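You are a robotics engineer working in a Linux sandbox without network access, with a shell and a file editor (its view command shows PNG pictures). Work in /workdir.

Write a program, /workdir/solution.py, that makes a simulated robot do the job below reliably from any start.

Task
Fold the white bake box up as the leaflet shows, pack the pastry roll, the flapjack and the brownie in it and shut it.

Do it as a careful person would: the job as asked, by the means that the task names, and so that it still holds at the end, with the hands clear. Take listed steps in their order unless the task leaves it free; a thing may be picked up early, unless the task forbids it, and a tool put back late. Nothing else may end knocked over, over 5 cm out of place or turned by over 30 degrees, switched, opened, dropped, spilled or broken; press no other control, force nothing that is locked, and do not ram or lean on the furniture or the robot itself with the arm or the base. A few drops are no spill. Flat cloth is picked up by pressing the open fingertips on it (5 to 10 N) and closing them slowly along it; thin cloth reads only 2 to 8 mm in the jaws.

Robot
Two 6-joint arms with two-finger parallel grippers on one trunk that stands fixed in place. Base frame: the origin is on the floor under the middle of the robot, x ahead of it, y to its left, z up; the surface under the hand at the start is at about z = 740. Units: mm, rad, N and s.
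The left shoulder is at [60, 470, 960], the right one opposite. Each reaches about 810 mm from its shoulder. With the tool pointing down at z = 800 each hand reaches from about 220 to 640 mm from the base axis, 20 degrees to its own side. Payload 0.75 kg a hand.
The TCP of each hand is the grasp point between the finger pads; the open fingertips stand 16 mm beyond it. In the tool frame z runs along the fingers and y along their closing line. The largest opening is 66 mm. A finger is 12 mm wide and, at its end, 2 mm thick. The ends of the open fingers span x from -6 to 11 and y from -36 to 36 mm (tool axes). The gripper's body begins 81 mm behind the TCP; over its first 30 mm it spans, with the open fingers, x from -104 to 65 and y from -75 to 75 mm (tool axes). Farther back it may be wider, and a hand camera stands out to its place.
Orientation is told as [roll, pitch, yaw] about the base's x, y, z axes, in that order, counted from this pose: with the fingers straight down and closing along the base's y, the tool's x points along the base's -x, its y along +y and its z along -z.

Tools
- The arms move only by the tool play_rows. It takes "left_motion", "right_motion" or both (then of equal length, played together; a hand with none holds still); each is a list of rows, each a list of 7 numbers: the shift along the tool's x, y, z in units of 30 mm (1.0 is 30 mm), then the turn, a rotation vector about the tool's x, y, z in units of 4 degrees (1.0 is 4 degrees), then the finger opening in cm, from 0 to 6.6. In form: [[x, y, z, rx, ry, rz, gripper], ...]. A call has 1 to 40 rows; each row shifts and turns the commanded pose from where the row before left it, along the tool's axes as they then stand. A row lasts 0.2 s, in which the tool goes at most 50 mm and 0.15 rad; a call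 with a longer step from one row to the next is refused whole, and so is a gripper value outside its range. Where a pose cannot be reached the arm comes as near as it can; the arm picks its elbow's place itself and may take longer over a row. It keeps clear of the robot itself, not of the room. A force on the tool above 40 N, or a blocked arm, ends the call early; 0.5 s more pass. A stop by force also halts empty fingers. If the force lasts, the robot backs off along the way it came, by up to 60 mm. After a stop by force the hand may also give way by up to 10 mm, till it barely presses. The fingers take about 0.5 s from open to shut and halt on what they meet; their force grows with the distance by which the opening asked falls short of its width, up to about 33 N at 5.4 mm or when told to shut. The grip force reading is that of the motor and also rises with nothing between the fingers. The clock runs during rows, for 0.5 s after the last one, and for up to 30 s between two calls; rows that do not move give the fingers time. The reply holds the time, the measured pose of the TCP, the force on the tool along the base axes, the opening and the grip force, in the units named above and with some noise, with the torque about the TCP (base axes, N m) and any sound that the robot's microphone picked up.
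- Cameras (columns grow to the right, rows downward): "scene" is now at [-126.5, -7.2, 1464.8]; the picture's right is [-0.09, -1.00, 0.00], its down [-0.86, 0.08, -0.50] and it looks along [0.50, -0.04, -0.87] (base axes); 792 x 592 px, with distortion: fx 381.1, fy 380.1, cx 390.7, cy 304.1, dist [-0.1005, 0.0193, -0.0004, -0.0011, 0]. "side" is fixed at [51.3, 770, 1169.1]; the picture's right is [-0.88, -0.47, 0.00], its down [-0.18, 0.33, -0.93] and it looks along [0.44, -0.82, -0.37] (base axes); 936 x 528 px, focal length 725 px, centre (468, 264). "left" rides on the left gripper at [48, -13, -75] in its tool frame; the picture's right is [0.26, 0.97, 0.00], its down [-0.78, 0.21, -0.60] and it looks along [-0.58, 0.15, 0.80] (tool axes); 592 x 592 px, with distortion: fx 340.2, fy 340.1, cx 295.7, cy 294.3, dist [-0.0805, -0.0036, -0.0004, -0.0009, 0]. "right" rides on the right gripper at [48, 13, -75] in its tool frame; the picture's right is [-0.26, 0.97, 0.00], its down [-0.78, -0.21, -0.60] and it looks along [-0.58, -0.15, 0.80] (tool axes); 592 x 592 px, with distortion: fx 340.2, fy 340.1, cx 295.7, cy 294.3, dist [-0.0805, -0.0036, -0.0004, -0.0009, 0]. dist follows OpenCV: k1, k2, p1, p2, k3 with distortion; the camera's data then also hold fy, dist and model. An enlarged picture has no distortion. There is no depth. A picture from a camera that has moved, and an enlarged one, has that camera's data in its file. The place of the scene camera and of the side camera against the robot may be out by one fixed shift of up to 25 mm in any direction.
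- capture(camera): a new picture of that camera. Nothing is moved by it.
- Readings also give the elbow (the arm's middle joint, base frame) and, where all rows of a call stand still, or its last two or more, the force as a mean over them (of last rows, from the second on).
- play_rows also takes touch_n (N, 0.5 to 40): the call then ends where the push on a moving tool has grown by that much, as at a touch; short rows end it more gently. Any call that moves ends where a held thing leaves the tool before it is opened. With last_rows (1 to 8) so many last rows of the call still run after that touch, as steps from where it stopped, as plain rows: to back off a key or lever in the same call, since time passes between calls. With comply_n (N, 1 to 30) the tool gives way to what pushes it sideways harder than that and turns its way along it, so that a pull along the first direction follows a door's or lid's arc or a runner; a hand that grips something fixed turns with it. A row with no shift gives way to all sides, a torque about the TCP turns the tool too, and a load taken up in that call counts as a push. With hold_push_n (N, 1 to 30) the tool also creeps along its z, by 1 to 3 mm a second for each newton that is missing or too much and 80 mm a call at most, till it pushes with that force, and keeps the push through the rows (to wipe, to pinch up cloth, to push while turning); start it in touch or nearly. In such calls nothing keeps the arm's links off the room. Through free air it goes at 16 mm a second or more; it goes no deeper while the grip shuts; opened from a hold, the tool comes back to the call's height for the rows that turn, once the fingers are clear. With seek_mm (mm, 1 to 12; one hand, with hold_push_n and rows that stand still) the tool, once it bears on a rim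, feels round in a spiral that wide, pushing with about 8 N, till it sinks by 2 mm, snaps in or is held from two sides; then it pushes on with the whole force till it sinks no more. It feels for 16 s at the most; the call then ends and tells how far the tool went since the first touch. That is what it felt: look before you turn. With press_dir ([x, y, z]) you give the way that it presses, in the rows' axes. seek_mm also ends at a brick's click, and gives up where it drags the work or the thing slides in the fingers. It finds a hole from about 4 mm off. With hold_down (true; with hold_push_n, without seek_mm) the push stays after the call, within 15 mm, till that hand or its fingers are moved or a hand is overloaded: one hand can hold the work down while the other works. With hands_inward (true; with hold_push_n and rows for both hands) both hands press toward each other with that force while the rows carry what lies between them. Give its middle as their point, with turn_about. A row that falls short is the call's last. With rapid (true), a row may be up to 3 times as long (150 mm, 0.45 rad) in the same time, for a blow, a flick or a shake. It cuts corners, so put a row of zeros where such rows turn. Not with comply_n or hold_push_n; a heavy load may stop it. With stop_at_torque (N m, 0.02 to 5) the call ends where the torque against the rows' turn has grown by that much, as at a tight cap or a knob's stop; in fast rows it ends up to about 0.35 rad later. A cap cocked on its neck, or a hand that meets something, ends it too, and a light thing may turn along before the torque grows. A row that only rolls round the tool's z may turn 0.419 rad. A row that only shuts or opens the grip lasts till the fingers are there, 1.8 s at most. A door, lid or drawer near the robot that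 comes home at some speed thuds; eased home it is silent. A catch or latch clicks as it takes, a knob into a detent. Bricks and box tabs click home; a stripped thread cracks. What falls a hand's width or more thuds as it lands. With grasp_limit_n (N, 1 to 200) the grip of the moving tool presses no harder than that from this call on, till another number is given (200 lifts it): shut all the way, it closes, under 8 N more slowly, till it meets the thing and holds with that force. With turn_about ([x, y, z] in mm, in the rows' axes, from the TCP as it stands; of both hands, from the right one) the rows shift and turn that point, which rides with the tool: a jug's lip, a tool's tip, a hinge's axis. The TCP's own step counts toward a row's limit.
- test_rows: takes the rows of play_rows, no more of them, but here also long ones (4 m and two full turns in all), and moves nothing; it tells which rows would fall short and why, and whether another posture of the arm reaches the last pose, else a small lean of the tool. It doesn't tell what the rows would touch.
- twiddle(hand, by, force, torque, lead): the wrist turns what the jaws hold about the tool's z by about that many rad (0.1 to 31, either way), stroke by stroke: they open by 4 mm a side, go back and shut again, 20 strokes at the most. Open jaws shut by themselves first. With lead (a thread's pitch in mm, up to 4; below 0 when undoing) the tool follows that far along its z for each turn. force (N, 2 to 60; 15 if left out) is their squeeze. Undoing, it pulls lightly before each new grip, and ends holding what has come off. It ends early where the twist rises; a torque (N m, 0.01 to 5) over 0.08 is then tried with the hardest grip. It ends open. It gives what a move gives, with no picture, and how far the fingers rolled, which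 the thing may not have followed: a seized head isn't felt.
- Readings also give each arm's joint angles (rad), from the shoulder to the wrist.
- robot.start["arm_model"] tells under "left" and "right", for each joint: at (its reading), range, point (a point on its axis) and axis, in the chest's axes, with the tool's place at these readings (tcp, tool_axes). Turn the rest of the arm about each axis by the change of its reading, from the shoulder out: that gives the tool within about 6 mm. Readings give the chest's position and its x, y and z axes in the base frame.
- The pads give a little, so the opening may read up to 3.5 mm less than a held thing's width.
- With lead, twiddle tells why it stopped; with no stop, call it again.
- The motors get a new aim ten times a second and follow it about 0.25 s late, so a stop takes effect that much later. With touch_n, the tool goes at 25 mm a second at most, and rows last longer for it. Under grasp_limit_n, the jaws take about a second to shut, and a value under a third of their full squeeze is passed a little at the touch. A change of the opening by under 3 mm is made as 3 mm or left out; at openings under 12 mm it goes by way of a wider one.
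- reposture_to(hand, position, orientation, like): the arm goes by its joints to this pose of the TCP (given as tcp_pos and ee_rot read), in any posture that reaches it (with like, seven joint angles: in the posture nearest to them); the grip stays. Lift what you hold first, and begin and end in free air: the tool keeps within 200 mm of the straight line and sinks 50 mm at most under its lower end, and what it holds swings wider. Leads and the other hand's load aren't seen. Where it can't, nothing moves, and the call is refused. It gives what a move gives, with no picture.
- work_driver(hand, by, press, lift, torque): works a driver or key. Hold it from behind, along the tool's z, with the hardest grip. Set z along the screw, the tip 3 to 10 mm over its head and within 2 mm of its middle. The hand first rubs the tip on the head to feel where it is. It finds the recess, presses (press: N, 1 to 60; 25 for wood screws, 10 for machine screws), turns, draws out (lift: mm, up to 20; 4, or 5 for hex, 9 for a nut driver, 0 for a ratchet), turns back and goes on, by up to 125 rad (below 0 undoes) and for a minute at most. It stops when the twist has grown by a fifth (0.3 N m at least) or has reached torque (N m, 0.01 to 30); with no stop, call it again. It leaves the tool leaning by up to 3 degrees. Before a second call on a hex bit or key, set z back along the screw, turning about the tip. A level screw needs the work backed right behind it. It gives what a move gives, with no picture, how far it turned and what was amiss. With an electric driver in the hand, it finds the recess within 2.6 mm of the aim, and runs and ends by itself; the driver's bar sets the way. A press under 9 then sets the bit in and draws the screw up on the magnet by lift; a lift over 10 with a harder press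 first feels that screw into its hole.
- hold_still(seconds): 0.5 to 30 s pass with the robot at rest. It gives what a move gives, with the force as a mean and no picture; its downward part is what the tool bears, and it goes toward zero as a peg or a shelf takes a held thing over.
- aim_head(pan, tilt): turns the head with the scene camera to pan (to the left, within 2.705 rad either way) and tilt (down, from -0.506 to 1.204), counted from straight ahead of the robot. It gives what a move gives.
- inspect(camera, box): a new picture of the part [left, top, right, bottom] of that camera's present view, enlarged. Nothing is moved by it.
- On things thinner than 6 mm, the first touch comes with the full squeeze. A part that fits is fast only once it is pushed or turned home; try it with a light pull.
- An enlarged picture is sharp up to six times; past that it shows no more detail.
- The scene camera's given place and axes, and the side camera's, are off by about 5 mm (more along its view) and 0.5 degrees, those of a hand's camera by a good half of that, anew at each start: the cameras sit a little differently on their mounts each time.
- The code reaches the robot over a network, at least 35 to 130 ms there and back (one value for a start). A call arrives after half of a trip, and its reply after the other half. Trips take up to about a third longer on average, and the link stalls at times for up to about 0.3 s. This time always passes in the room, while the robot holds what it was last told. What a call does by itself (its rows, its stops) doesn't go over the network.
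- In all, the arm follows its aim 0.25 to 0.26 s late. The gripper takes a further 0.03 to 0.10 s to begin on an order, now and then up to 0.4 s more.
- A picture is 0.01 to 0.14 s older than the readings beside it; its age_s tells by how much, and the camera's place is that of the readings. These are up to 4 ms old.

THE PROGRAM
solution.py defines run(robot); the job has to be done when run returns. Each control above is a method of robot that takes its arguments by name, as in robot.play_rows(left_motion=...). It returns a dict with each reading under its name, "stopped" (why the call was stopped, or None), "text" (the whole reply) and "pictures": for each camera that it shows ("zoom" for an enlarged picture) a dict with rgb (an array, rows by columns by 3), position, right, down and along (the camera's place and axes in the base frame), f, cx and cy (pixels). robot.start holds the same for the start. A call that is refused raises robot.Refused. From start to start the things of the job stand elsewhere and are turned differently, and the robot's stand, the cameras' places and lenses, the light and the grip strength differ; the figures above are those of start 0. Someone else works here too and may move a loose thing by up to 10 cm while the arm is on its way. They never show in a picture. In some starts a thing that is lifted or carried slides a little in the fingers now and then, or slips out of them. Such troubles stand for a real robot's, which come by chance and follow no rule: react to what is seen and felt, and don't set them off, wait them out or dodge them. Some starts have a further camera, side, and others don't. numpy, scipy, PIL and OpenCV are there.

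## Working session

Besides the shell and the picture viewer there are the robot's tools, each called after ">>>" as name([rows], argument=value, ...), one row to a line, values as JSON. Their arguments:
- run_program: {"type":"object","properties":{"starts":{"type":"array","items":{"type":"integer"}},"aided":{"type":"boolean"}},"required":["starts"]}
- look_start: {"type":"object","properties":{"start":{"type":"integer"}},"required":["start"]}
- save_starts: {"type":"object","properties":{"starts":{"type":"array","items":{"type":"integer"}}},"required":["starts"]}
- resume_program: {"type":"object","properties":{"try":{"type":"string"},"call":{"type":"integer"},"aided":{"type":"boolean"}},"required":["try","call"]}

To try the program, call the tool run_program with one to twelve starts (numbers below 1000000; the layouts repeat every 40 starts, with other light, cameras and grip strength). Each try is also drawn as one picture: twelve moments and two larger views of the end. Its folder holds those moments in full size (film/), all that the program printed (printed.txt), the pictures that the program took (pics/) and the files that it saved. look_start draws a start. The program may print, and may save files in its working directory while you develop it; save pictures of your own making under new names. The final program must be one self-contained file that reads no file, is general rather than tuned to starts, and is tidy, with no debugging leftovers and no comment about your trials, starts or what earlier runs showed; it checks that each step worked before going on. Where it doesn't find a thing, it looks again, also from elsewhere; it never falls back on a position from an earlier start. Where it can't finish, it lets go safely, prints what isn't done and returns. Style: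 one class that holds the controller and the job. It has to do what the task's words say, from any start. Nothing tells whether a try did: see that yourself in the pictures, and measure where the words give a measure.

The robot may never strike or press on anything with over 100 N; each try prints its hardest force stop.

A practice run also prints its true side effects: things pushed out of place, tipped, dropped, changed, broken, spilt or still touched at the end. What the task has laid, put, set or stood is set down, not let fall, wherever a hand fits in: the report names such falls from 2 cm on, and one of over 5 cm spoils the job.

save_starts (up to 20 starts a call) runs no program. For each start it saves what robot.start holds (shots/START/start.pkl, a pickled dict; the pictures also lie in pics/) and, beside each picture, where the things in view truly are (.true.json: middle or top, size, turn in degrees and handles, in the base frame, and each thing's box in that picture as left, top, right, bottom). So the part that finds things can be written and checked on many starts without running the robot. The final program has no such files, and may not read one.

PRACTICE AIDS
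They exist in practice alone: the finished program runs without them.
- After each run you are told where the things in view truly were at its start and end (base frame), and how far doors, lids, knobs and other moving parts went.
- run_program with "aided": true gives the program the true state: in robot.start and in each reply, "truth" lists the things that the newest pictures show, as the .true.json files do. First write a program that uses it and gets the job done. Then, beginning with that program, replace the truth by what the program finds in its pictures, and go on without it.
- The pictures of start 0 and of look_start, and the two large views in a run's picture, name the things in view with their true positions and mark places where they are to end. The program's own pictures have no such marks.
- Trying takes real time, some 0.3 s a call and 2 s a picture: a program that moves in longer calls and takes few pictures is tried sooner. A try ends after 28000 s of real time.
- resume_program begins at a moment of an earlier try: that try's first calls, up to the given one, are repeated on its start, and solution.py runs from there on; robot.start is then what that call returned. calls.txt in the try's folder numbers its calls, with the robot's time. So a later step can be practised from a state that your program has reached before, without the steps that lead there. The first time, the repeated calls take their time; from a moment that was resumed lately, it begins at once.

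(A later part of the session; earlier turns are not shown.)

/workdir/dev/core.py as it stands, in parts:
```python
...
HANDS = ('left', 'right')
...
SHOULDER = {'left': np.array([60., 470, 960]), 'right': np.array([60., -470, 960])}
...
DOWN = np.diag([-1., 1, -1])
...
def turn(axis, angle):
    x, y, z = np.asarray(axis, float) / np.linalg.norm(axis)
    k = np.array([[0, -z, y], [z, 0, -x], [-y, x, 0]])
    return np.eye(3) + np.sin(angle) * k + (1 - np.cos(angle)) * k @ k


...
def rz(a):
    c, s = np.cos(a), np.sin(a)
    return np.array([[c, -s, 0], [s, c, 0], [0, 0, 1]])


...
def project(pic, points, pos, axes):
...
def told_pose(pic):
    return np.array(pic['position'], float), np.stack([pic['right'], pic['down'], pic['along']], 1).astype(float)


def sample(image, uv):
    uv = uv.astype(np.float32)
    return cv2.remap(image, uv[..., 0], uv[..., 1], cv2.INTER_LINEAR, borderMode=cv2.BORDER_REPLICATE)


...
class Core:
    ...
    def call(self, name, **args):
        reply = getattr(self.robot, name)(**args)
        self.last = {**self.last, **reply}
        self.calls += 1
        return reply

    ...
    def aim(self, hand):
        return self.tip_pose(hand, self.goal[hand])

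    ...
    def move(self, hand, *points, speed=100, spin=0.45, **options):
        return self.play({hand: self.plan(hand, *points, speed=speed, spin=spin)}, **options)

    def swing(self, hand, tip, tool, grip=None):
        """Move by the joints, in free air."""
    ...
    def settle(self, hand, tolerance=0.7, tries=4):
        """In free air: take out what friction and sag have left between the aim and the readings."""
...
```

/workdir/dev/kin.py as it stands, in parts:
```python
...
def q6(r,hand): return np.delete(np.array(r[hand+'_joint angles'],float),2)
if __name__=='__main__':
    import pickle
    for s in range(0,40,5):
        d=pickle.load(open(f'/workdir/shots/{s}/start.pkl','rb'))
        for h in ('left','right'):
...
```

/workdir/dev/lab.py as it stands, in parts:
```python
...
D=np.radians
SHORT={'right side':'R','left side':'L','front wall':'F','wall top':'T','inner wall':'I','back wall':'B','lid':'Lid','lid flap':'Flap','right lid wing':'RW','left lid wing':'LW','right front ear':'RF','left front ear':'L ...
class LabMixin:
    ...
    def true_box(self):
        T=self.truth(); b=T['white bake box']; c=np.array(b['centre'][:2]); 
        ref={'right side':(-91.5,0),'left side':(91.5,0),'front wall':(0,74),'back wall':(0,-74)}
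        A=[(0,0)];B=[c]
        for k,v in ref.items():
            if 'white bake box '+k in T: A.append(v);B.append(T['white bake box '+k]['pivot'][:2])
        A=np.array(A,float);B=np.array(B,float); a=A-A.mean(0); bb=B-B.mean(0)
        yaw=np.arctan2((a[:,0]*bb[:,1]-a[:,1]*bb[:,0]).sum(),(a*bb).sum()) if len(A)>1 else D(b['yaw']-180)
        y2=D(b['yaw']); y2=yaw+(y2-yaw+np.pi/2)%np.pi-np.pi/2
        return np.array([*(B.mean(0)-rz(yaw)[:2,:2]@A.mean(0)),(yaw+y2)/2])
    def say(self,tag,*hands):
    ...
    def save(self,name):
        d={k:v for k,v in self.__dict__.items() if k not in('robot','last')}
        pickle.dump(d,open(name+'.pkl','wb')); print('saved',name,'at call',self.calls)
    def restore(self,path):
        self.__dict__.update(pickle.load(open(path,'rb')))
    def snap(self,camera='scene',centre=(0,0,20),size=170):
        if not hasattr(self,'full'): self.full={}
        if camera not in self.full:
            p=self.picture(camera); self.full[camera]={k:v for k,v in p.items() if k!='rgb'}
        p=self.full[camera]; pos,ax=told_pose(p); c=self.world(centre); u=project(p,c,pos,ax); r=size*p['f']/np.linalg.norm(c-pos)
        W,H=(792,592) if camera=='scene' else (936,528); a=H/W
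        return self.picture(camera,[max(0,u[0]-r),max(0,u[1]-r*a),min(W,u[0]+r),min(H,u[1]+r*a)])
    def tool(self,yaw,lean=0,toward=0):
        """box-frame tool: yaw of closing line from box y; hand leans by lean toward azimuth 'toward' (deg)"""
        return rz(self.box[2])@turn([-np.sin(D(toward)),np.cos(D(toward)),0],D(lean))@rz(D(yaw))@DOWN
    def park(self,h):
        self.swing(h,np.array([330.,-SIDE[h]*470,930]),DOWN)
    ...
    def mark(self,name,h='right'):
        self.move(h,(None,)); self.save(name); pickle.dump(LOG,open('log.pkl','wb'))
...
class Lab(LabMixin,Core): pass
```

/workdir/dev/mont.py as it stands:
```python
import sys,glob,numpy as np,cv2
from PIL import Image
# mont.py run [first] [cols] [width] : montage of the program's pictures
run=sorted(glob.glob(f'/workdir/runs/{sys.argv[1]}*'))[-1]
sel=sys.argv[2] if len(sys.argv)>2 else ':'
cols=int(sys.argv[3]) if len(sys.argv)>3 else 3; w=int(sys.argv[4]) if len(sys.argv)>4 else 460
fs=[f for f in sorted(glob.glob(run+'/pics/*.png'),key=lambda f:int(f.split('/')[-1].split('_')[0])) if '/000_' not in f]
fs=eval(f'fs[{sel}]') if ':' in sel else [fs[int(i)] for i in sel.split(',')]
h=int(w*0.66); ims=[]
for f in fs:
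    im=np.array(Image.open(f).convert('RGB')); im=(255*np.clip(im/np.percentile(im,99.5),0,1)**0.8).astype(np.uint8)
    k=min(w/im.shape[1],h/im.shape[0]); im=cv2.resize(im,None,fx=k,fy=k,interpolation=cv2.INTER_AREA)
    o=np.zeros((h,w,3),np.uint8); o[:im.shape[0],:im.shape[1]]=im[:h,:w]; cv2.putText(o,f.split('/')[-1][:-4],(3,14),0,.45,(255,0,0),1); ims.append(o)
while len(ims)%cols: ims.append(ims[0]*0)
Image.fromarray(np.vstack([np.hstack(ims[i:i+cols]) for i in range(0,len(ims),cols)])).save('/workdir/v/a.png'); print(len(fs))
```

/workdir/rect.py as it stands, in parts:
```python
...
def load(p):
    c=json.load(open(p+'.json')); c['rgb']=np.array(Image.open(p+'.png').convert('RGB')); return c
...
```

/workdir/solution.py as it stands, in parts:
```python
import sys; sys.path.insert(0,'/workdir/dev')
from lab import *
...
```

View /workdir/v/leaf.png

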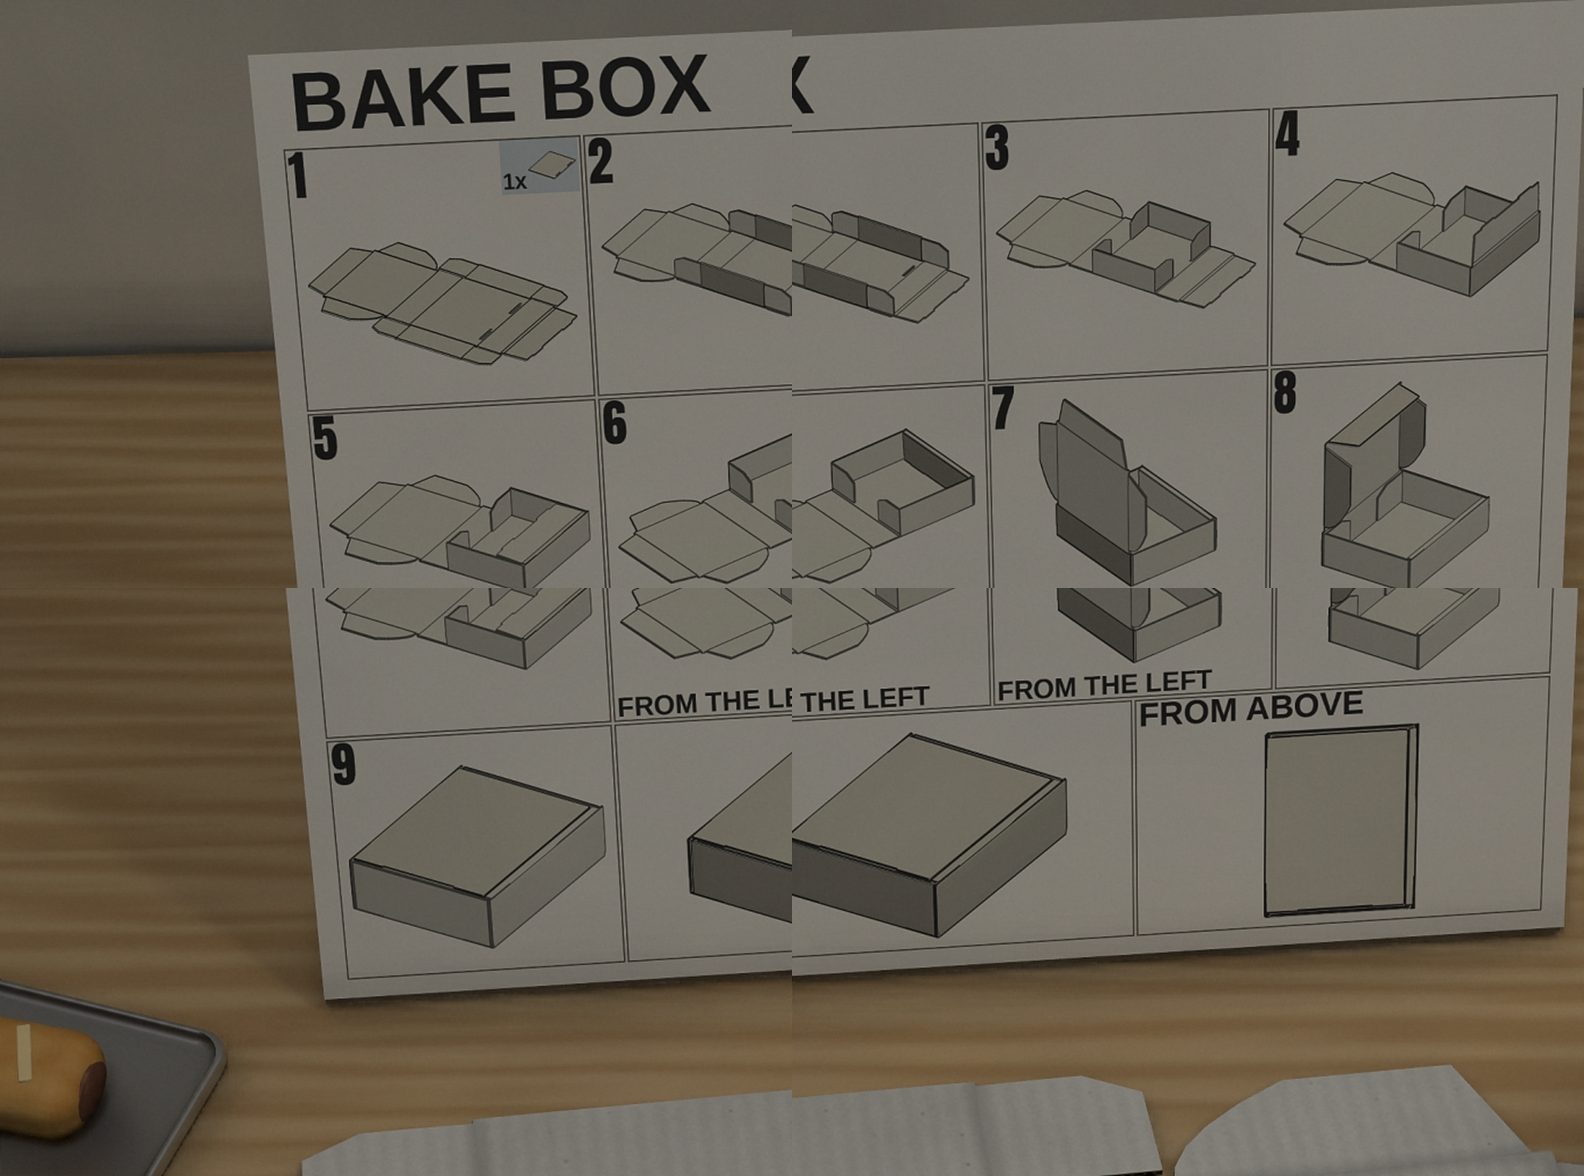

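View /workdir/v/a.png

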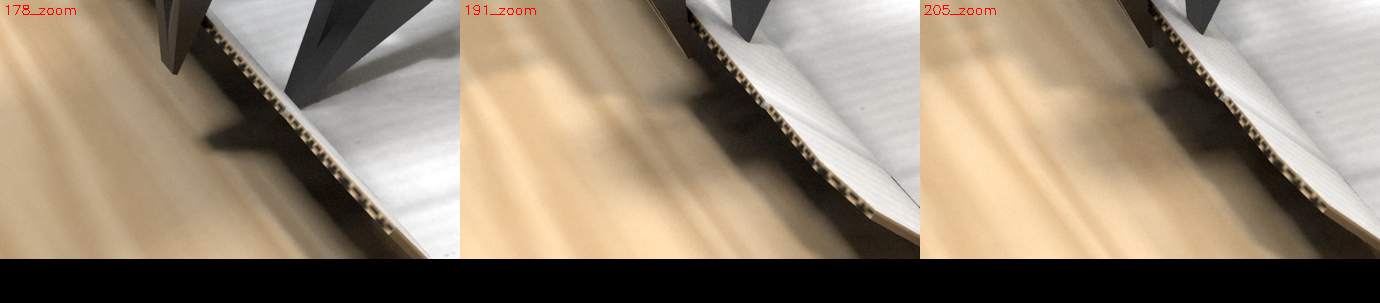

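```bash
cd /workdir; cat > dev/lay.py <<'E'
import json,glob,numpy as np,sys,pickle
sys.path.insert(0,'/workdir/dev')
from core import *
from PIL import Image
def truth(s):
    T={}
    for f in sorted(glob.glob(f'/workdir/shots/{s}/pics/*.true.json')):
        for t in json.load(open(f))['things']: T.setdefault(t['name'],t)
    return T
def boxpose(T):
    b=T['white bake box']; c=np.array(b['centre'][:2])
    ref={'right side':(-91.5,0),'left side':(91.5,0),'front wall':(0,74),'back wall':(0,-74)}
    A=[(0,0)];B=[c]
    for k,v in ref.items():
        if 'white bake box '+k in T: A.append(v);B.append(T['white bake box '+k]['pivot'][:2])
    A=np.array(A,float);B=np.array(B,float); a=A-A.mean(0); bb=B-B.mean(0)
    yaw=np.arctan2((a[:,0]*bb[:,1]-a[:,1]*bb[:,0]).sum(),(a*bb).sum())
    return np.array([*(B.mean(0)-rz(yaw)[:2,:2]@A.mean(0)),yaw])
if __name__=='__main__':
  tiles=[]
  for s in range(40):
    T=truth(s); st=pickle.load(open(f'/workdir/shots/{s}/start.pkl','rb')); p=st['pictures']['scene']
    k=5.; X,Y=np.meshgrid(np.arange(950,100,-k),np.arange(600,-900,-k),indexing='ij')
    uv=project(p,np.stack([X,Y,X*0+740],-1),*told_pose(p)); im=sample(p['rgb'],uv); im=(255*np.clip(im/np.percentile(im,99.5),0,1)**0.7).astype(np.uint8)
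    px=lambda x,y:(int((600-y)/k),int((950-x)/k))
    for h in HANDS: cv2.circle(im,px(*SHOULDER[h][:2]),int(700/k),(255,0,0),1)
    cv2.putText(im,str(s),(3,14),0,.5,(255,255,0),2); tiles.append(im)
  Image.fromarray(np.vstack([np.hstack(tiles[i:i+5]) for i in range(0,40,5)])).save('/workdir/v/a.png')
E
python3 dev/lay.py
```

```text
(no output)
```

View /workdir/v/a.png

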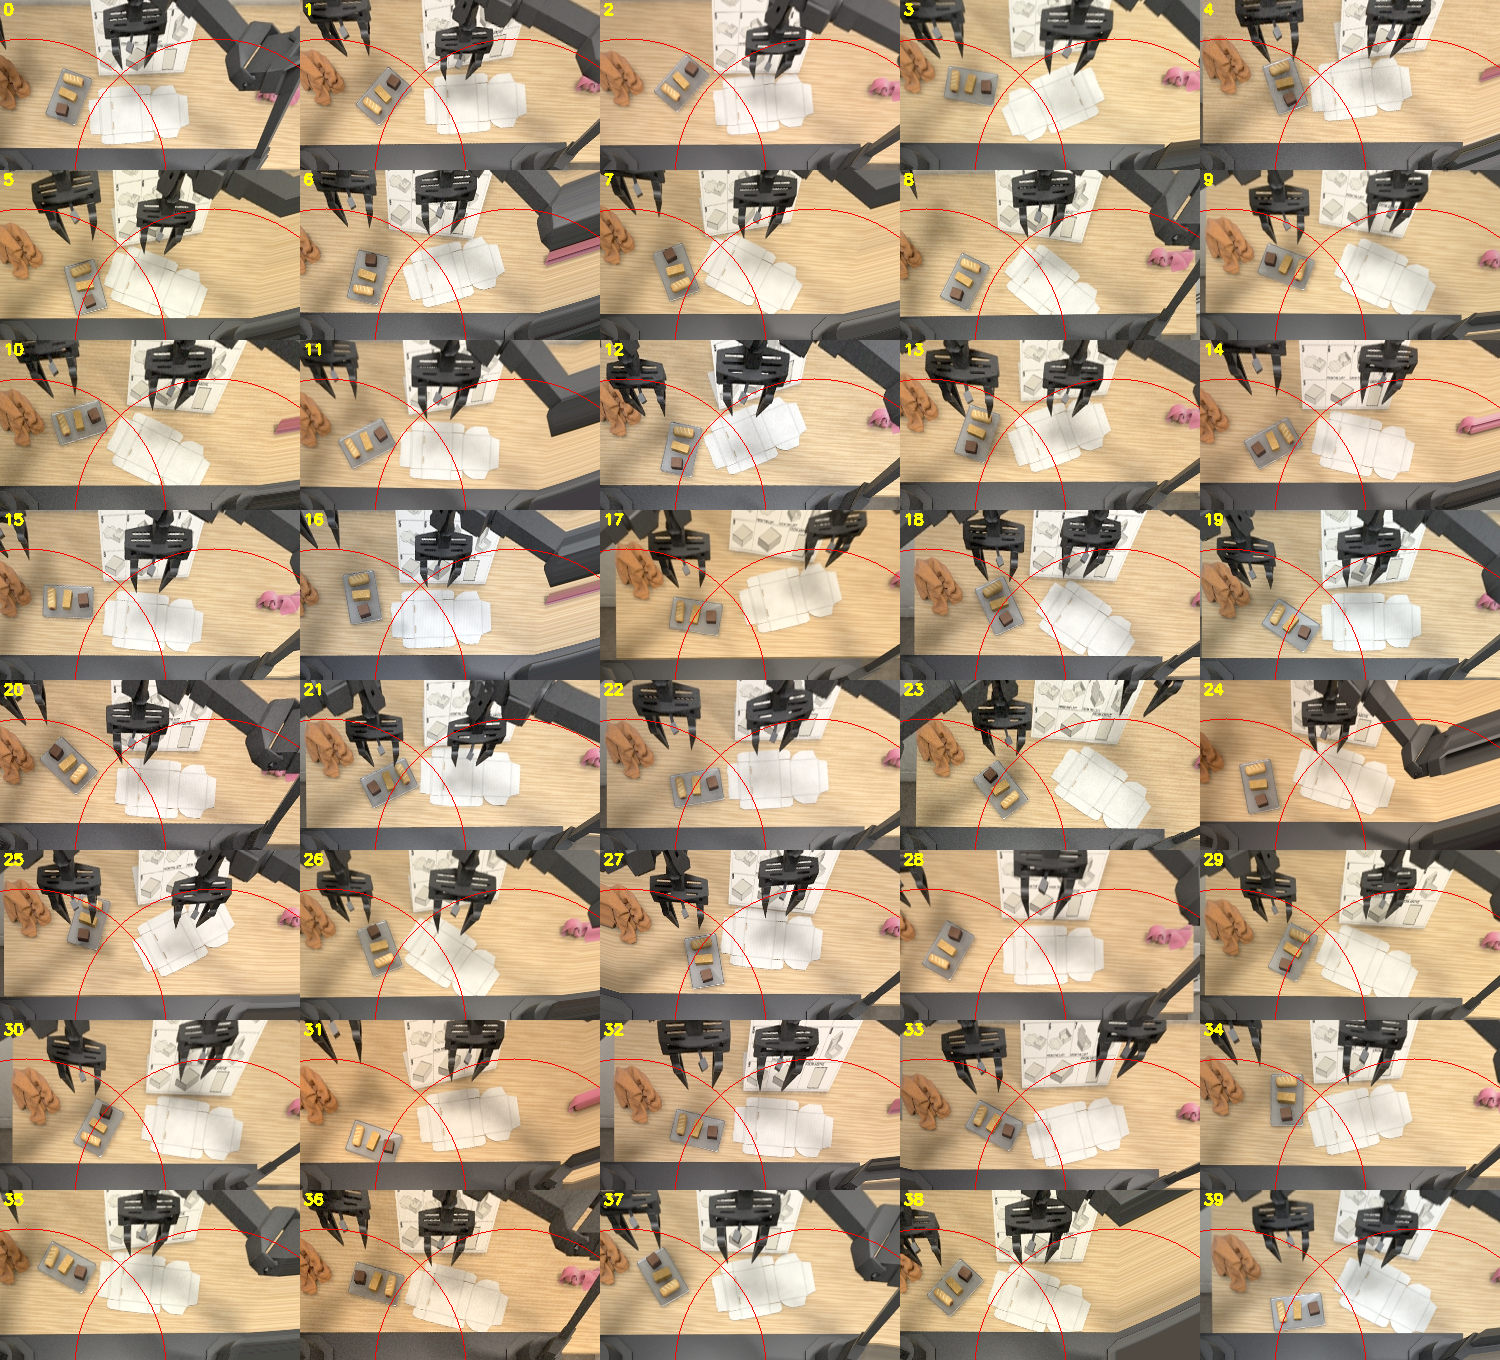

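```bash
cd /workdir; cat > solution.py <<'E'
import sys; sys.path.insert(0,'/workdir/dev')
from lab import *
def run(robot):
    j=Lab(robot); j.restore('/workdir/runs/009_start16/end.pkl')
    W=j.world; dn=np.array([0,0,-1.]); Z=np.zeros(3); h='right'; Y=-45
    def ang(): return j.truth()['white bake box right side']['now']
    def sync(): j.box=j.true_box()+[-1.3,-1,0]
    def pt(roll,w,z=0,g=None,d=10):
        R=j.tool(90,roll,0); a=rz(j.box[2])@[-np.cos(D(roll)),0,np.sin(D(roll))]
        return W([-91.5+d,Y,3+z])+a*w/2,R,w if g is None else g
    def op(): return j.last['right_opening']
    for n in range(4):
        sync(); a=ang(); w0=min(66,51*max(0,np.cos(D(a)))+24); d=10 if a<50 else 6
        j.move(h,pt(-2,w0,60,d=d),pt(-2,w0,5,d=d)); j.settle(h); j.move(h,pt(-2,w0,d=d),(None,None,None,5*dn),speed=20); j.say('down',h)
        j.move(h,pt(-2,w0-10,g=0,d=d),grasp_limit_n=4); j.move(h,pt(-2,op()-1,g=0,d=d)); j.say('sq',h)
        for r in (10,20,30,40,50):
            w=op()
            try: j.move(h,pt(r,max(3,w-2),g=0,d=d if w>10 else 1.5),spin=0.25); j.say(f'roll{r}',h)
            except RuntimeError as e: print(e); r-=10; break
        j.snap('side',(-100,Y,25),70); w=op()
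        if w<10:
            j.move(h,(*pt(15,3,g=0,d=1.5),Z),spin=0.25); j.say('back',h); j.move(h,(None,None,40),grasp_limit_n=200); j.move(h,(j.aim(h)[0]+[0,0,60],)); j.say('free'); break
        j.move(h,(None,None,None,Z),pt(r,w,6,g=0,d=d)); j.move(h,(None,None,min(66,w+20)),grasp_limit_n=200); j.say('open',h); j.move(h,pt(0,66,60)); j.say('free',h)
    j.mark('a')
    # left holds on the front wall, right folds the side flat
    sync(); l='left'; R=j.tool(0,25,120)@rz(D(60))
    R=turn([-np.sin(D(120)),np.cos(D(120)),0],D(25))@rz(D(-60))@DOWN
    j.swing(l,W([0,110,60]),R,0); j.move(l,(W([0,110,7]),)); j.settle(l); j.move(l,(W([0,110,3]),),(None,None,None,6*dn),speed=20); j.say('hold',l)
    def arc(a,r=40):
        u=np.array([-np.cos(D(a)),0,np.sin(D(a))]); n=np.array([-np.sin(D(a)),0,-np.cos(D(a))])
        return (W([-91.5,Y,1.5]+u*r+n*3),)
    for top in (120,140,160,180):
        sync(); a=ang(); j.move(h,(j.aim(h)[0]*[1,1,0]+[0,0,810],j.tool(90),0),(arc(a-25)[0]*[1,1,0]+[-15,0,810],),(arc(a-25)[0]+[-15,0,0],))
        for b in np.r_[np.arange(100,top,20),top]:
            j.move(h,*[arc(x) for x in np.linspace(a,b,5)[1:]],speed=50); a=b; j.say(f'sweep{b}',h)
        if top==180:
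            j.move(h,(None,None,None,6*dn)); j.say('press',h); j.snap('side',(-80,Y,15),70); j.move(h,(None,None,None,Z))
        j.move(h,*[arc(x) for x in np.linspace(a,60,7)[1:]],speed=80); j.say('rest')
    j.call('hold_still',seconds=20); j.say('20s'); j.snap('side',(-80,0,25),140); j.mark('b')
E
```

```text
(no output)
```

>>> resume_program(try="009_start16", call=133, aided=true)

```text
start 16: the program ran to its end; ended at 412 s after 73 calls; force stops 1, the hardest at 40 N; side effects: bake box front is still touched; picture: runs/011_start16/film.png
truly, at the start (base frame, mm): white bake box middle [400.0, -53.0, 741.0], turned -178.0 degrees; pastry roll middle [580.0, 286.0, 758.0], turned -76.0 degrees; white bake box inside top [400.0, -55.0, 743.0], turned -178.0 degrees; flapjack middle [506.0, 273.0, 755.0], turned -85.0 degrees; brownie middle [429.0, 260.0, 756.0], turned -72.0 degrees; white bake box right side middle [283.0, -56.0, 741.0], turned to 0.0 degrees (shut 90.0, open 0.0); white bake box back wall middle [403.0, -153.0, 741.0], turned to -0.0 degrees (shut 90.0, open 0.0); white bake box right back ear middle [286.0, -156.0, 741.0], turned to 0.0 degrees (shut 90.0, open 0.0); white bake box front wall middle [397.0, 47.0, 741.0], turned to -0.0 degrees (shut 90.0, open 0.0); white bake box right front ear middle [280.0, 43.0, 741.0], turned to -0.0 degrees (shut 90.0, open 0.0); white bake box wall top middle [396.0, 75.0, 741.0], turned to -0.0 degrees (shut 90.0, open 0.0); white bake box left side middle [517.0, -50.0, 741.0], turned to 0.0 degrees (shut 90.0, open 0.0); white bake box inner wall middle [396.0, 104.0, 741.0], turned to -0.0 degrees (shut 90.0, open 0.0); baking sheet middle [506.0, 273.0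, 744.0], turned -80.0 degrees; white bake box left back ear middle [520.0, -149.0, 741.0], turned to 0.0 degrees (shut 90.0, open 0.0); white bake box lid middle [405.0, -247.0, 741.0], turned to 0.0 degrees (shut 90.0, open 0.0)
truly, at the end (base frame, mm): white bake box middle [422.0, -48.0, 742.0], turned -178.0 degrees; pastry roll middle [580.0, 286.0, 758.0], turned -76.0 degrees; white bake box inside top [422.0, -50.0, 743.0], turned -178.0 degrees; flapjack middle [506.0, 273.0, 755.0], turned -85.0 degrees; brownie middle [429.0, 260.0, 756.0], turned -72.0 degrees; white bake box front wall middle [418.0, 52.0, 741.0], turned to -0.0 degrees (shut 90.0, open 0.0); white bake box wall top middle [417.0, 80.0, 742.0], turned to 0.5 degrees (shut 90.0, open 0.0); white bake box inner wall middle [416.0, 109.0, 742.0], turned to -0.0 degrees (shut 90.0, open 0.0); white bake box right side middle [327.0, -51.0, 767.0], turned to 83.7 degrees (shut 90.0, open 0.0); white bake box right back ear middle [329.0, -150.0, 767.0], turned to -4.2 degrees (shut 90.0, open 0.0); white bake box right front ear middle [322.0, 49.0, 767.0], turned to -4.1 degrees (shut 90.0, open 0.0); white bake box left front ear middle [535.0, 56.0, 742.0], turned to 0.1 degrees (shut 90.0, open 0.0); white bake box back wall middle [425.0, -148.0, 742.0], turned to -0.0 degrees (shut 90.0, open 0.0); white bake box left side middle [539.0, -44.0, 742.0], turned to 0.4 degrees (shut 90.0, open 0.0); white bake box right lid wing middle [322.0, -249.0, 742.0], turned to 0.0 degrees (shut 90.0, open 0.0); white bake box lid middle [428.0, -242.0, 741.0], turned to 0.0 degrees (shut 90.0, open 0.0)
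truly, parts that move: white bake box right side turns from 90 (shut) to 0 (open) degrees: 0 at the start, 0 to 144 on the way, 83.7 at the end; white bake box back wall turns from 90 (shut) to 0 (open) degrees: -0 at the start, -0 to 0.2 on the way, -0 at the end; white bake box right back ear turns from 90 (shut) to 0 (open) degrees: 0 at the start, -17.2 to 0.1 on the way, -4.2 at the end; white bake box front wall turns from 90 (shut) to 0 (open) degrees: -0 at the start, -0.1 to 0.2 on the way, -0 at the end; white bake box right front ear turns from 90 (shut) to 0 (open) degrees: -0 at the start, -17 to -0 on the way, -4.1 at the end; white bake box wall top turns from 90 (shut) to 0 (open) degrees: -0 at the start, -0 to 0.5 on the way, 0.5 at the end; white bake box left side turns from 90 (shut) to 0 (open) degrees: 0 at the start, 0 to 0.4 on the way, 0.4 at the end; white bake box inner wall turns from 90 (shut) to 0 (open) degrees: -0 at the start, -0 to -0 on the way, -0 at the end
 -45.8   6.6] e [-4.3 -0.8 -2.8] w15 g2
[163] roll40: box [409, -52, 741] -178 t0 R124 | r tip [-91.1 -46.2   3.6] e [-4.7 -1.2 -3.6] w3 g6
[164] roll50: box [409, -53, 741] -179 t0 R133 | r tip [-90.9 -46.3   3.7] e [ 0.1 -1.3 -0.4] w3 g3
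[166] back: box [411, -50, 742] -179 t0 R98 | r tip [-90.4 -43.3   5.9] e [1.  1.7 2.5] w4 g4
[168] free: box [415, -50, 741] -179 t0 R73
saved a at call 169
[177] hold: box [416, -51, 742] -180 t0 R73 | l tip [  1.5 109.7   5.9] e [ 1.5 -0.3  2.9] w0 g23
[179] sweep100: box [416, -51, 742] -180 t0 R95 | r tip [-91.2 -45.9  41.7] e [-3.7 -0.9  0.3] w0 g23
[180] sweep120: box [416, -51, 741] -180 t0 R111 | r tip [-77.5 -45.5  39.3] e [-3.4 -0.5  1.6] w0 g23
[181] rest: box [416, -51, 741] -180 t0 R73
[183] sweep100: box [416, -51, 741] -180 t0 R94 | r tip [-92.5 -45.5  40.5] e [-5.  -0.5 -0.9] w0 g23
[184] sweep120: box [416, -51, 741] -180 t0 R110 | r tip [-78.2 -45.7  38.1] e [-4.1 -0.7  0.5] w0 g23
[185] sweep140: box [416, -51, 741] -180 t0 R129 | r tip [-67.1 -45.1  31. ] e [-4.3 -0.1  1.5] w0 g23
[186] rest: box [416, -51, 741] -180 t0 R74
[188] sweep100: box [416, -51, 741] -180 t0 R94 | r tip [-91.9 -46.1  41.3] e [-4.4 -1.1 -0.1] w0 g23
[189] sweep120: box [416, -51, 741] -180 t0 R110 | r tip [-77.9 -45.9  39.1] e [-3.8 -0.9  1.5] w0 g22
[190] sweep140: box [416, -51, 741] -180 t0 R131 | r tip [-66.2 -46.5  30.1] e [-3.4 -1.5  0.6] w0 g23
[191] sweep160: box [417, -50, 741] -179 t0 R141 RF-6 RB-6 | r tip [-59.8 -45.2  25.5] e [-4.9 -0.2  7.5] w0 g23
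[192] rest: box [417, -50, 741] -179 t0 R78
[194] sweep100: box [417, -50, 741] -179 t0 R96 | r tip [-91.2 -47.   41.6] e [-3.6 -2.   0.2] w0 g23
[195] sweep120: box [417, -50, 741] -179 t0 R112 | r tip [-77.4 -46.9  37.3] e [-3.3 -1.9 -0.3] w0 g22
[196] sweep140: box [417, -50, 741] -179 t0 R130 | r tip [-67.1 -47.1  30.6] e [-4.3 -2.1  1.1] w0 g23
[197] sweep160: box [419, -49, 741] -179 t0 R140 RF-6 RB-5 | r tip [-60.1 -45.5  25.4] e [-5.1 -0.5  7.4] w0 g23
STOPPED stopped in row 4 (right hand): the force on the tool passed its limit at 40 N (the readings are from after the stop); the commanded pose is now the measured one
[199] sweep180: box [420, -48, 741] -178 t0 R144 RF-17 RB-17 | r tip [-57.4 -44.9  23.6] e [0. 0. 0.] w0 g22
[200] press: box [420, -48, 741] -178 t0 R143 RF-17 RB-17 | r tip [-57.8 -45.   23.5] e [-0.4 -0.1 -0.1] w0 g23
[203] rest: box [422, -48, 742] -178 t0 R84 RF-4 RB-4
[204] 20s: box [422, -48, 742] -178 t0 R84 RF-4 RB-4
saved b at call 206
```

```bash
cd /workdir; head -32 runs/011_start16/printed.txt | cut -c1-150; python3 dev/mont.py 011
```

```text
[139] down: box [400, -52, 741] -178 t0 R23 | r tip [-114.7  -44.9    0.3] e [-0.2  0.1 -1.6] w66 g0
[141] sq: box [399, -52, 741] -178 t0 R23 | r tip [-109.3  -44.8    0.6] e [-1.6  0.2 -1.5] w52 g10
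[142] roll10: box [400, -52, 741] -178 t0 R37 | r tip [-108.2  -43.9    6.6] e [-2.3  1.1 -0.7] w50 g2
[143] roll20: box [400, -52, 741] -178 t0 R48 | r tip [-106.4  -44.    10.7] e [-2.3  1.  -0.5] w49 g2
[144] roll30: box [400, -52, 741] -178 t0 R60 | r tip [-103.6  -43.8   14.5] e [-1.8  1.2 -0.3] w48 g2
[145] roll40: box [400, -51, 741] -178 t0 R71 | r tip [-100.4  -43.2   18. ] e [-1.5  1.8  0.3] w46 g2
[146] roll50: box [400, -51, 741] -178 t0 R82 | r tip [-97.  -43.3  20.2] e [-1.5  1.7  0.5] w44 g2
STOPPED stopped in row 3 (right hand): the held thing left the tool; the commanded pose is now the measured one
[150] open: box [411, -51, 741] -179 t0 R40 | r tip [-98.  -43.8  27.3] e [-1.8 -0.   1.3] w62 g0
[151] free: box [411, -51, 741] -179 t0 R40 | r tip [-114.4  -44.4   62.5] e [ 0.1  0.6 -0.5] w64 g0
[157] down: box [411, -51, 741] -179 t0 R40 | r tip [-114.2  -45.4    0.7] e [-1.2 -0.4 -1.2] w64 g0
[159] sq: box [407, -51, 741] -179 t0 R41 | r tip [-107.4  -46.3    1.1] e [-0.1 -1.3 -1. ] w43 g3
[160] roll10: box [407, -51, 741] -179 t0 R60 | r tip [-105.3  -46.4    4.9] e [-3.7 -1.4 -1.6] w36 g3
[161] roll20: box [407, -51, 741] -179 t0 R79 | r tip [-102.   -46.     7.3] e [-4.6 -1.  -1.5] w28 g2
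[162] roll30: box [409, -52, 741] -179 t0 R100 | r tip [-96.9 -45.8   6.6] e [-4.3 -0.8 -2.8] w15 g2
[163] roll40: box [409, -52, 741] -178 t0 R124 | r tip [-91.1 -46.2   3.6] e [-4.7 -1.2 -3.6] w3 g6
[164] roll50: box [409, -53, 741] -179 t0 R133 | r tip [-90.9 -46.3   3.7] e [ 0.1 -1.3 -0.4] w3 g3
[166] back: box [411, -50, 742] -179 t0 R98 | r tip [-90.4 -43.3   5.9] e [1.  1.7 2.5] w4 g4
[168] free: box [415, -50, 741] -179 t0 R73
saved a at call 169
[177] hold: box [416, -51, 742] -180 t0 R73 | l tip [  1.5 109.7   5.9] e [ 1.5 -0.3  2.9] w0 g23
[179] sweep100: box [416, -51, 742] -180 t0 R95 | r tip [-91.2 -45.9  41.7] e [-3.7 -0.9  0.3] w0 g23
[180] sweep120: box [416, -51, 741] -180 t0 R111 | r tip [-77.5 -45.5  39.3] e [-3.4 -0.5  1.6] w0 g23
[181] rest: box [416, -51, 741] -180 t0 R73
[183] sweep100: box [416, -51, 741] -180 t0 R94 | r tip [-92.5 -45.5  40.5] e [-5.  -0.5 -0.9] w0 g23
[184] sweep120: box [416, -51, 741] -180 t0 R110 | r tip [-78.2 -45.7  38.1] e [-4.1 -0.7  0.5] w0 g23
[185] sweep140: box [416, -51, 741] -180 t0 R129 | r tip [-67.1 -45.1  31. ] e [-4.3 -0.1  1.5] w0 g23
[186] rest: box [416, -51, 741] -180 t0 R74
[188] sweep100: box [416, -51, 741] -180 t0 R94 | r tip [-91.9 -46.1  41.3] e [-4.4 -1.1 -0.1] w0 g23
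[189] sweep120: box [416, -51, 741] -180 t0 R110 | r tip [-77.9 -45.9  39.1] e [-3.8 -0.9  1.5] w0 g22
[190] sweep140: box [416, -51, 741] -180 t0 R131 | r tip [-66.2 -46.5  30.1] e [-3.4 -1.5  0.6] w0 g23
[191] sweep160: box [417, -50, 741] -179 t0 R141 RF-6 RB-6 | r tip [-59.8 -45.2  25.5] e [-4.9 -0.2  7.5] w0 g23
4
```

View /workdir/v/a.png

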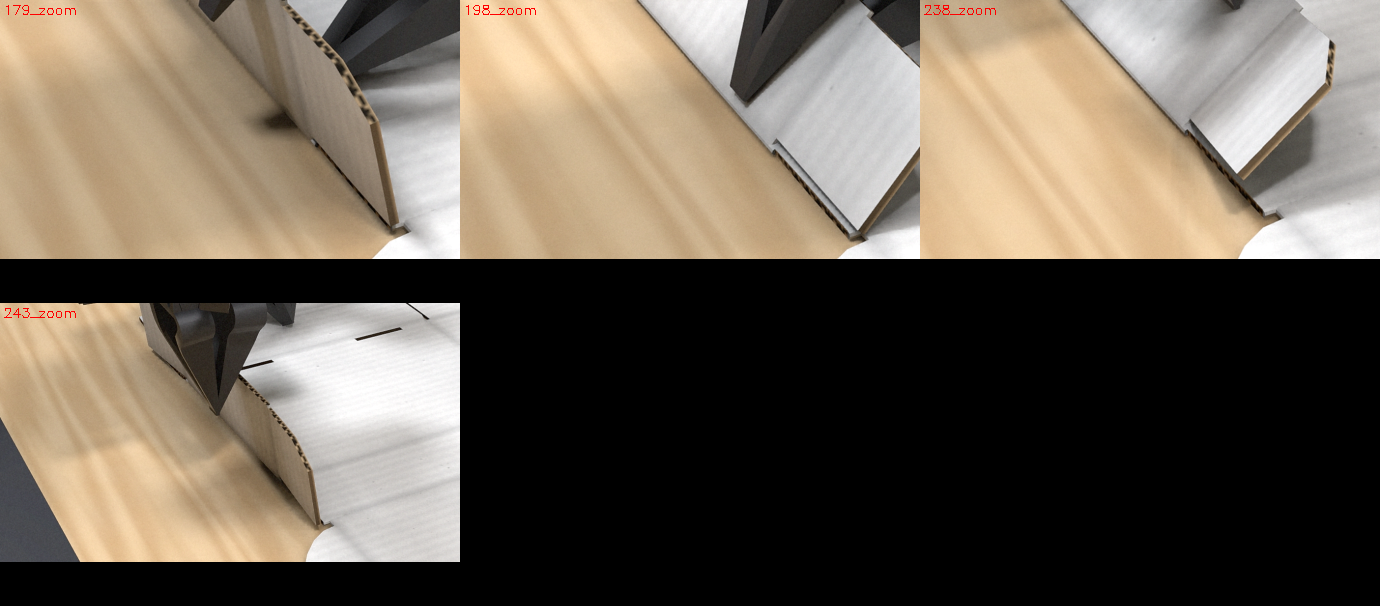

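```bash
cd /workdir; cat > solution.py <<'E'
import sys; sys.path.insert(0,'/workdir/dev')
from lab import *
def run(robot):
    j=Lab(robot); j.restore('/workdir/runs/011_start16/b.pkl')
    W=j.world; dn=np.array([0,0,-1.]); Z=np.zeros(3); h='right'; l='left'
    def ang(n): return j.truth()['white bake box '+n]['now']
    def sync(): j.box=j.true_box()+[-1.3,-1,0]
    def up(z=830): j.move(h,(j.aim(h)[0]*[1,1,0]+[0,0,z],))
    def ear(b,sy,z=0,g=None,r=38,y0=-90):
        a=D(ang('right side')); u=np.array([-np.cos(a),0,np.sin(a)]); n=np.array([np.sin(a),0,np.cos(a)])
        e=np.cos(D(b))*np.array([0,sy,0])+np.sin(D(b))*n
        return W(np.array([-91.5,sy*70.7,1.5+z])+u*34+e*r),j.tool(y0-sy*b),g
    sync(); up()
    for top,wait in ((60,0),(90,0),(90,20),(130,0),(165,0),(165,10)):
        sync(); a=ang('right back ear'); j.swing(h,*ear(a,-1,50,20)); j.move(h,ear(a,-1,0,20)); j.move(h,(None,None,0),grasp_limit_n=5)
        j.move(h,*[ear(b,-1) for b in np.linspace(a,top,9)[1:]]); j.say(f'ear{top}')
        if wait: j.call('hold_still',seconds=wait); j.say('held')
        j.move(h,*[ear(b,-1) for b in np.linspace(top,top*.6,5)[1:]]); j.move(h,(None,None,16),grasp_limit_n=200); up(); j.say('rest')
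    j.move(l,(None,None,None,Z),(W([0,110,90]),)); j.park(l); sync()
    a=ang('right front ear'); j.swing(h,*ear(a,1,50,20,y0=90)); j.move(h,ear(a,1,0,20,y0=90)); j.move(h,(None,None,0),grasp_limit_n=5)
    for b in (15,30,50,70,90,120,150):
        j.move(h,*[ear(x,1,y0=90) for x in np.linspace(a,b,3)[1:]]); a=b; j.say(f'free ear{b}')
    j.move(h,*[ear(b,1,y0=90) for b in np.linspace(150,100,5)[1:]]); j.move(h,(None,None,16),grasp_limit_n=200); up(); j.say('rest')
    j.snap('side',(-80,0,25),140); sync()
    j.swing(h,W([-70,0,90]),j.tool(90),0); j.move(h,(W([-70,0,42]),))
    for x in (-100,-105,-110,-115,-125,-135): j.move(h,(W([x,0,42]),),speed=30); j.say(f'push{x}')
    j.move(h,(W([-70,0,42]),)); up(); j.say('rest'); j.mark('c')
E
```

```text
(no output)
```

>>> resume_program(try="011_start16", call=206, aided=true)

```text
start 16: the program ran to its end; ended at 600 s after 73 calls; force stops 1, the hardest at 40 N; side effects: none; picture: runs/012_start16/film.png
truly, at the start (base frame, mm): white bake box middle [400.0, -53.0, 741.0], turned -178.0 degrees; pastry roll middle [580.0, 286.0, 758.0], turned -76.0 degrees; white bake box inside top [400.0, -55.0, 743.0], turned -178.0 degrees; flapjack middle [506.0, 273.0, 755.0], turned -85.0 degrees; brownie middle [429.0, 260.0, 756.0], turned -72.0 degrees; white bake box right side middle [283.0, -56.0, 741.0], turned to 0.0 degrees (shut 90.0, open 0.0); white bake box back wall middle [403.0, -153.0, 741.0], turned to -0.0 degrees (shut 90.0, open 0.0); white bake box right back ear middle [286.0, -156.0, 741.0], turned to 0.0 degrees (shut 90.0, open 0.0); white bake box front wall middle [397.0, 47.0, 741.0], turned to -0.0 degrees (shut 90.0, open 0.0); white bake box right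 front ear middle [280.0, 43.0, 741.0], turned to -0.0 degrees (shut 90.0, open 0.0); white bake box wall top middle [396.0, 75.0, 741.0], turned to -0.0 degrees (shut 90.0, open 0.0); white bake box left side middle [517.0, -50.0, 741.0], turned to 0.0 degrees (shut 90.0, open 0.0); white bake box inner wall middle [396.0, 104.0, 741.0], turned to -0.0 degrees (shut 90.0, open 0.0); baking sheet middle [506.0, 273.0, 744.0], turned -80.0 degrees; white bake box left back ear middle [520.0, -149.0, 741.0], turned to 0.0 degrees (shut 90.0, open 0.0); white bake box lid middle [405.0, -247.0, 741.0], turned to 0.0 degrees (shut 90.0, open 0.0)
truly, at the end (base frame, mm): white bake box middle [302.0, -38.0, 742.0], turned 141.0 degrees; pastry roll middle [580.0, 286.0, 758.0], turned -76.0 degrees; white bake box inside top [301.0, -40.0, 743.0], turned 141.0 degrees; flapjack middle [506.0, 273.0, 755.0], turned -85.0 degrees; brownie middle [429.0, 260.0, 756.0], turned -72.0 degrees; white bake box right back ear middle [204.0, -44.0, 774.0], turned to 97.6 degrees (shut 90.0, open 0.0); white bake box right side middle [226.0, 24.0, 766.0], turned to 72.6 degrees (shut 90.0, open 0.0); white bake box back wall middle [239.0, -116.0, 742.0], turned to -0.0 degrees (shut 90.0, open 0.0); white bake box right front ear middle [298.0, 89.0, 771.0], turned to 33.1 degrees (shut 90.0, open 0.0); white bake box front wall middle [366.0, 39.0, 742.0], turned to 0.4 degrees (shut 90.0, open 0.0); white bake box left side middle [393.0, -112.0, 742.0], turned to 0.3 degrees (shut 90.0, open 0.0); white bake box wall top middle [384.0, 61.0, 742.0], turned to 0.4 degrees (shut 90.0, open 0.0); white bake box lid middle [180.0, -189.0, 742.0], turned to -0.0 degrees (shut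 90.0, open 0.0); white bake box left back ear middle [330.0, -189.0, 742.0], turned to 0.1 degrees (shut 90.0, open 0.0); white bake box right lid wing middle [95.0, -124.0, 742.0], turned to 0.0 degrees (shut 90.0, open 0.0); white bake box inner wall middle [402.0, 84.0, 742.0], turned to 0.0 degrees (shut 90.0, open 0.0)
truly, parts that move: white bake box right side turns from 90 (shut) to 0 (open) degrees: 0 at the start, 0 to 144 on the way, 72.6 at the end; white bake box back wall turns from 90 (shut) to 0 (open) degrees: -0 at the start, -1.1 to 0.2 on the way, -0 at the end; white bake box right back ear turns from 90 (shut) to 0 (open) degrees: 0 at the start, -17.2 to 163.1 on the way, 97.6 at the end; white bake box front wall turns from 90 (shut) to 0 (open) degrees: -0 at the start, -0.7 to 0.8 on the way, 0.4 at the end; white bake box right front ear turns from 90 (shut) to 0 (open) degrees: -0 at the start, -17 to 77.9 on the way, 33.1 at the end; white bake box wall top turns from 90 (shut) to 0 (open) degrees: -0 at the start, -0 to 0.5 on the way, 0.4 at the end; white bake box left side turns from 90 (shut) to 0 (open) degrees: 0 at the start, 0 to 0.4 on the way, 0.3 at the end; white bake box inner wall turns from 90 (shut) to 0 (open) degrees: -0 at the start, -0 to -0 on the way, 0 at the end
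[211] ear60: box [414, -46, 743] -177 t1 R87 B-1 RF-4 RB55
[214] rest: box [418, -42, 742] -175 t0 R84 RF-4 RB26
[218] ear90: box [416, -45, 742] -175 t0 R89 RF-4 RB89
[221] rest: box [417, -43, 742] -175 t0 R84 RF-4 RB44
[225] ear90: box [415, -45, 742] -175 t0 R86 RF-4 RB89
[226] held: box [415, -45, 741] -175 t0 R86 RF-4 RB91
[229] rest: box [416, -44, 742] -175 t0 R84 RF-4 RB53
[233] ear130: box [414, -44, 742] -175 t0 R84 RF-4 RB128
[236] rest: box [415, -43, 742] -174 t0 R84 RF-4 RB65
[240] ear165: box [411, -40, 742] -172 t0 R88 RF-4 RB161
[243] rest: box [410, -40, 742] -172 t0 R84 RF-4 RB84
[247] ear165: box [408, -40, 742] -172 t0 R88 RF-4 RB163
[248] held: box [408, -40, 742] -172 t0 R87 RF-4 RB163
[251] rest: box [408, -39, 742] -172 t0 R84 RF-4 RB98
[258] free ear15: box [404, -40, 742] -172 t1 R90 F1 B-1 RF14 LF1 RB98
[259] free ear30: box [392, -57, 742] 177 t1 R90 F1 B-1 RF19 LF1 RB98
[260] free ear50: box [353, -87, 742] 151 t1 R91 F1 B-1 RF13 LF1 RB98
[261] free ear70: box [334, -93, 742] 142 t0 R90 F1 B-1 RF23 LF1 RB98
[262] free ear90: box [284, -95, 742] 117 t0 R90 F1 RF19 LF1 RB98
[263] free ear120: box [284, -94, 742] 117 t1 R90 F1 B-1 RF47 LF1 RB98
[264] free ear150: box [285, -94, 742] 117 t0 R91 F1 B-1 RF78 LF1 RB98
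[267] rest: box [284, -95, 742] 118 t0 R84 RF33 LF1 RB98
[271] push-100: box [285, -94, 742] 118 t0 R78 RF33 LF1 RB98
[272] push-105: box [288, -87, 742] 121 t0 R78 RF33 LF1 RB98
[273] push-110: box [291, -80, 742] 125 t0 R77 RF33 LF1 RB98
[274] push-115: box [295, -72, 741] 128 t0 R75 RF33 LF1 RB98
[275] push-125: box [300, -53, 741] 136 t0 R74 RF33 RB98
[276] push-135: box [302, -39, 741] 141 t0 R73 RF33 RB98
[278] rest: box [302, -38, 742] 141 t0 R73 RF33 RB98
saved c at call 279
```

```bash
cd /workdir; cat > solution.py <<'E'
import sys,time; sys.path.insert(0,'/workdir/dev')
from lab import *
def run(robot):
    j=Lab(robot); j.restore('/workdir/runs/011_start16/b.pkl')
    W=j.world; dn=np.array([0,0,-1.]); Z=np.zeros(3); h='right'; l='left'
    def ang(n): return j.truth()['white bake box '+n]['now']
    def sync(): j.box=j.true_box()+[-1.3,-1,0]
    def up(z=830): j.move(h,(j.aim(h)[0]*[1,1,0]+[0,0,z],))
    def ear(b,sy,z=0,g=None,r=38,y0=-90):
        a=D(ang('right side')); u=np.array([-np.cos(a),0,np.sin(a)]); n=np.array([np.sin(a),0,np.cos(a)])
        e=np.cos(D(b))*np.array([0,sy,0])+np.sin(D(b))*n
        return W(np.array([-91.5,sy*70.7,1.5+z])+u*34+e*r),j.tool(y0-sy*b),g
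    sync(); up(); N='right back ear'
    for top,wait in ((12,0),(25,0),(40,0),(40,30),(90,0),(90,5),(90,30),(90,120),(75,60),(40,0),(20,0),(0,0),(90,0),(120,30),(178,30),(90,0),(70,0),(70,30)):
        sync(); a=ang(N); j.swing(h,*ear(a,-1,50,20)); j.move(h,ear(a,-1,0,20)); j.move(h,(None,None,0),grasp_limit_n=5)
        j.move(h,*[ear(b,-1) for b in np.linspace(a,top,7)[1:]]); p=ang(N); t=time.time()
        for k in range(0,wait,30): j.call('hold_still',seconds=min(30,wait))
        p2=ang(N); t=time.time()-t
        back=top*.6 if top>a else (a+top)/2
        j.move(h,*[ear(b,-1) for b in np.linspace(top,back,4)[1:]],(None,None,30),(ear(back,-1,50)[0],),grasp_limit_n=200); print(f'{a} -> {p} {p2} wait {wait} ({t:.0f}s real) back {back:.0f} rest {ang(N)}')
E
```

```text
(no output)
```

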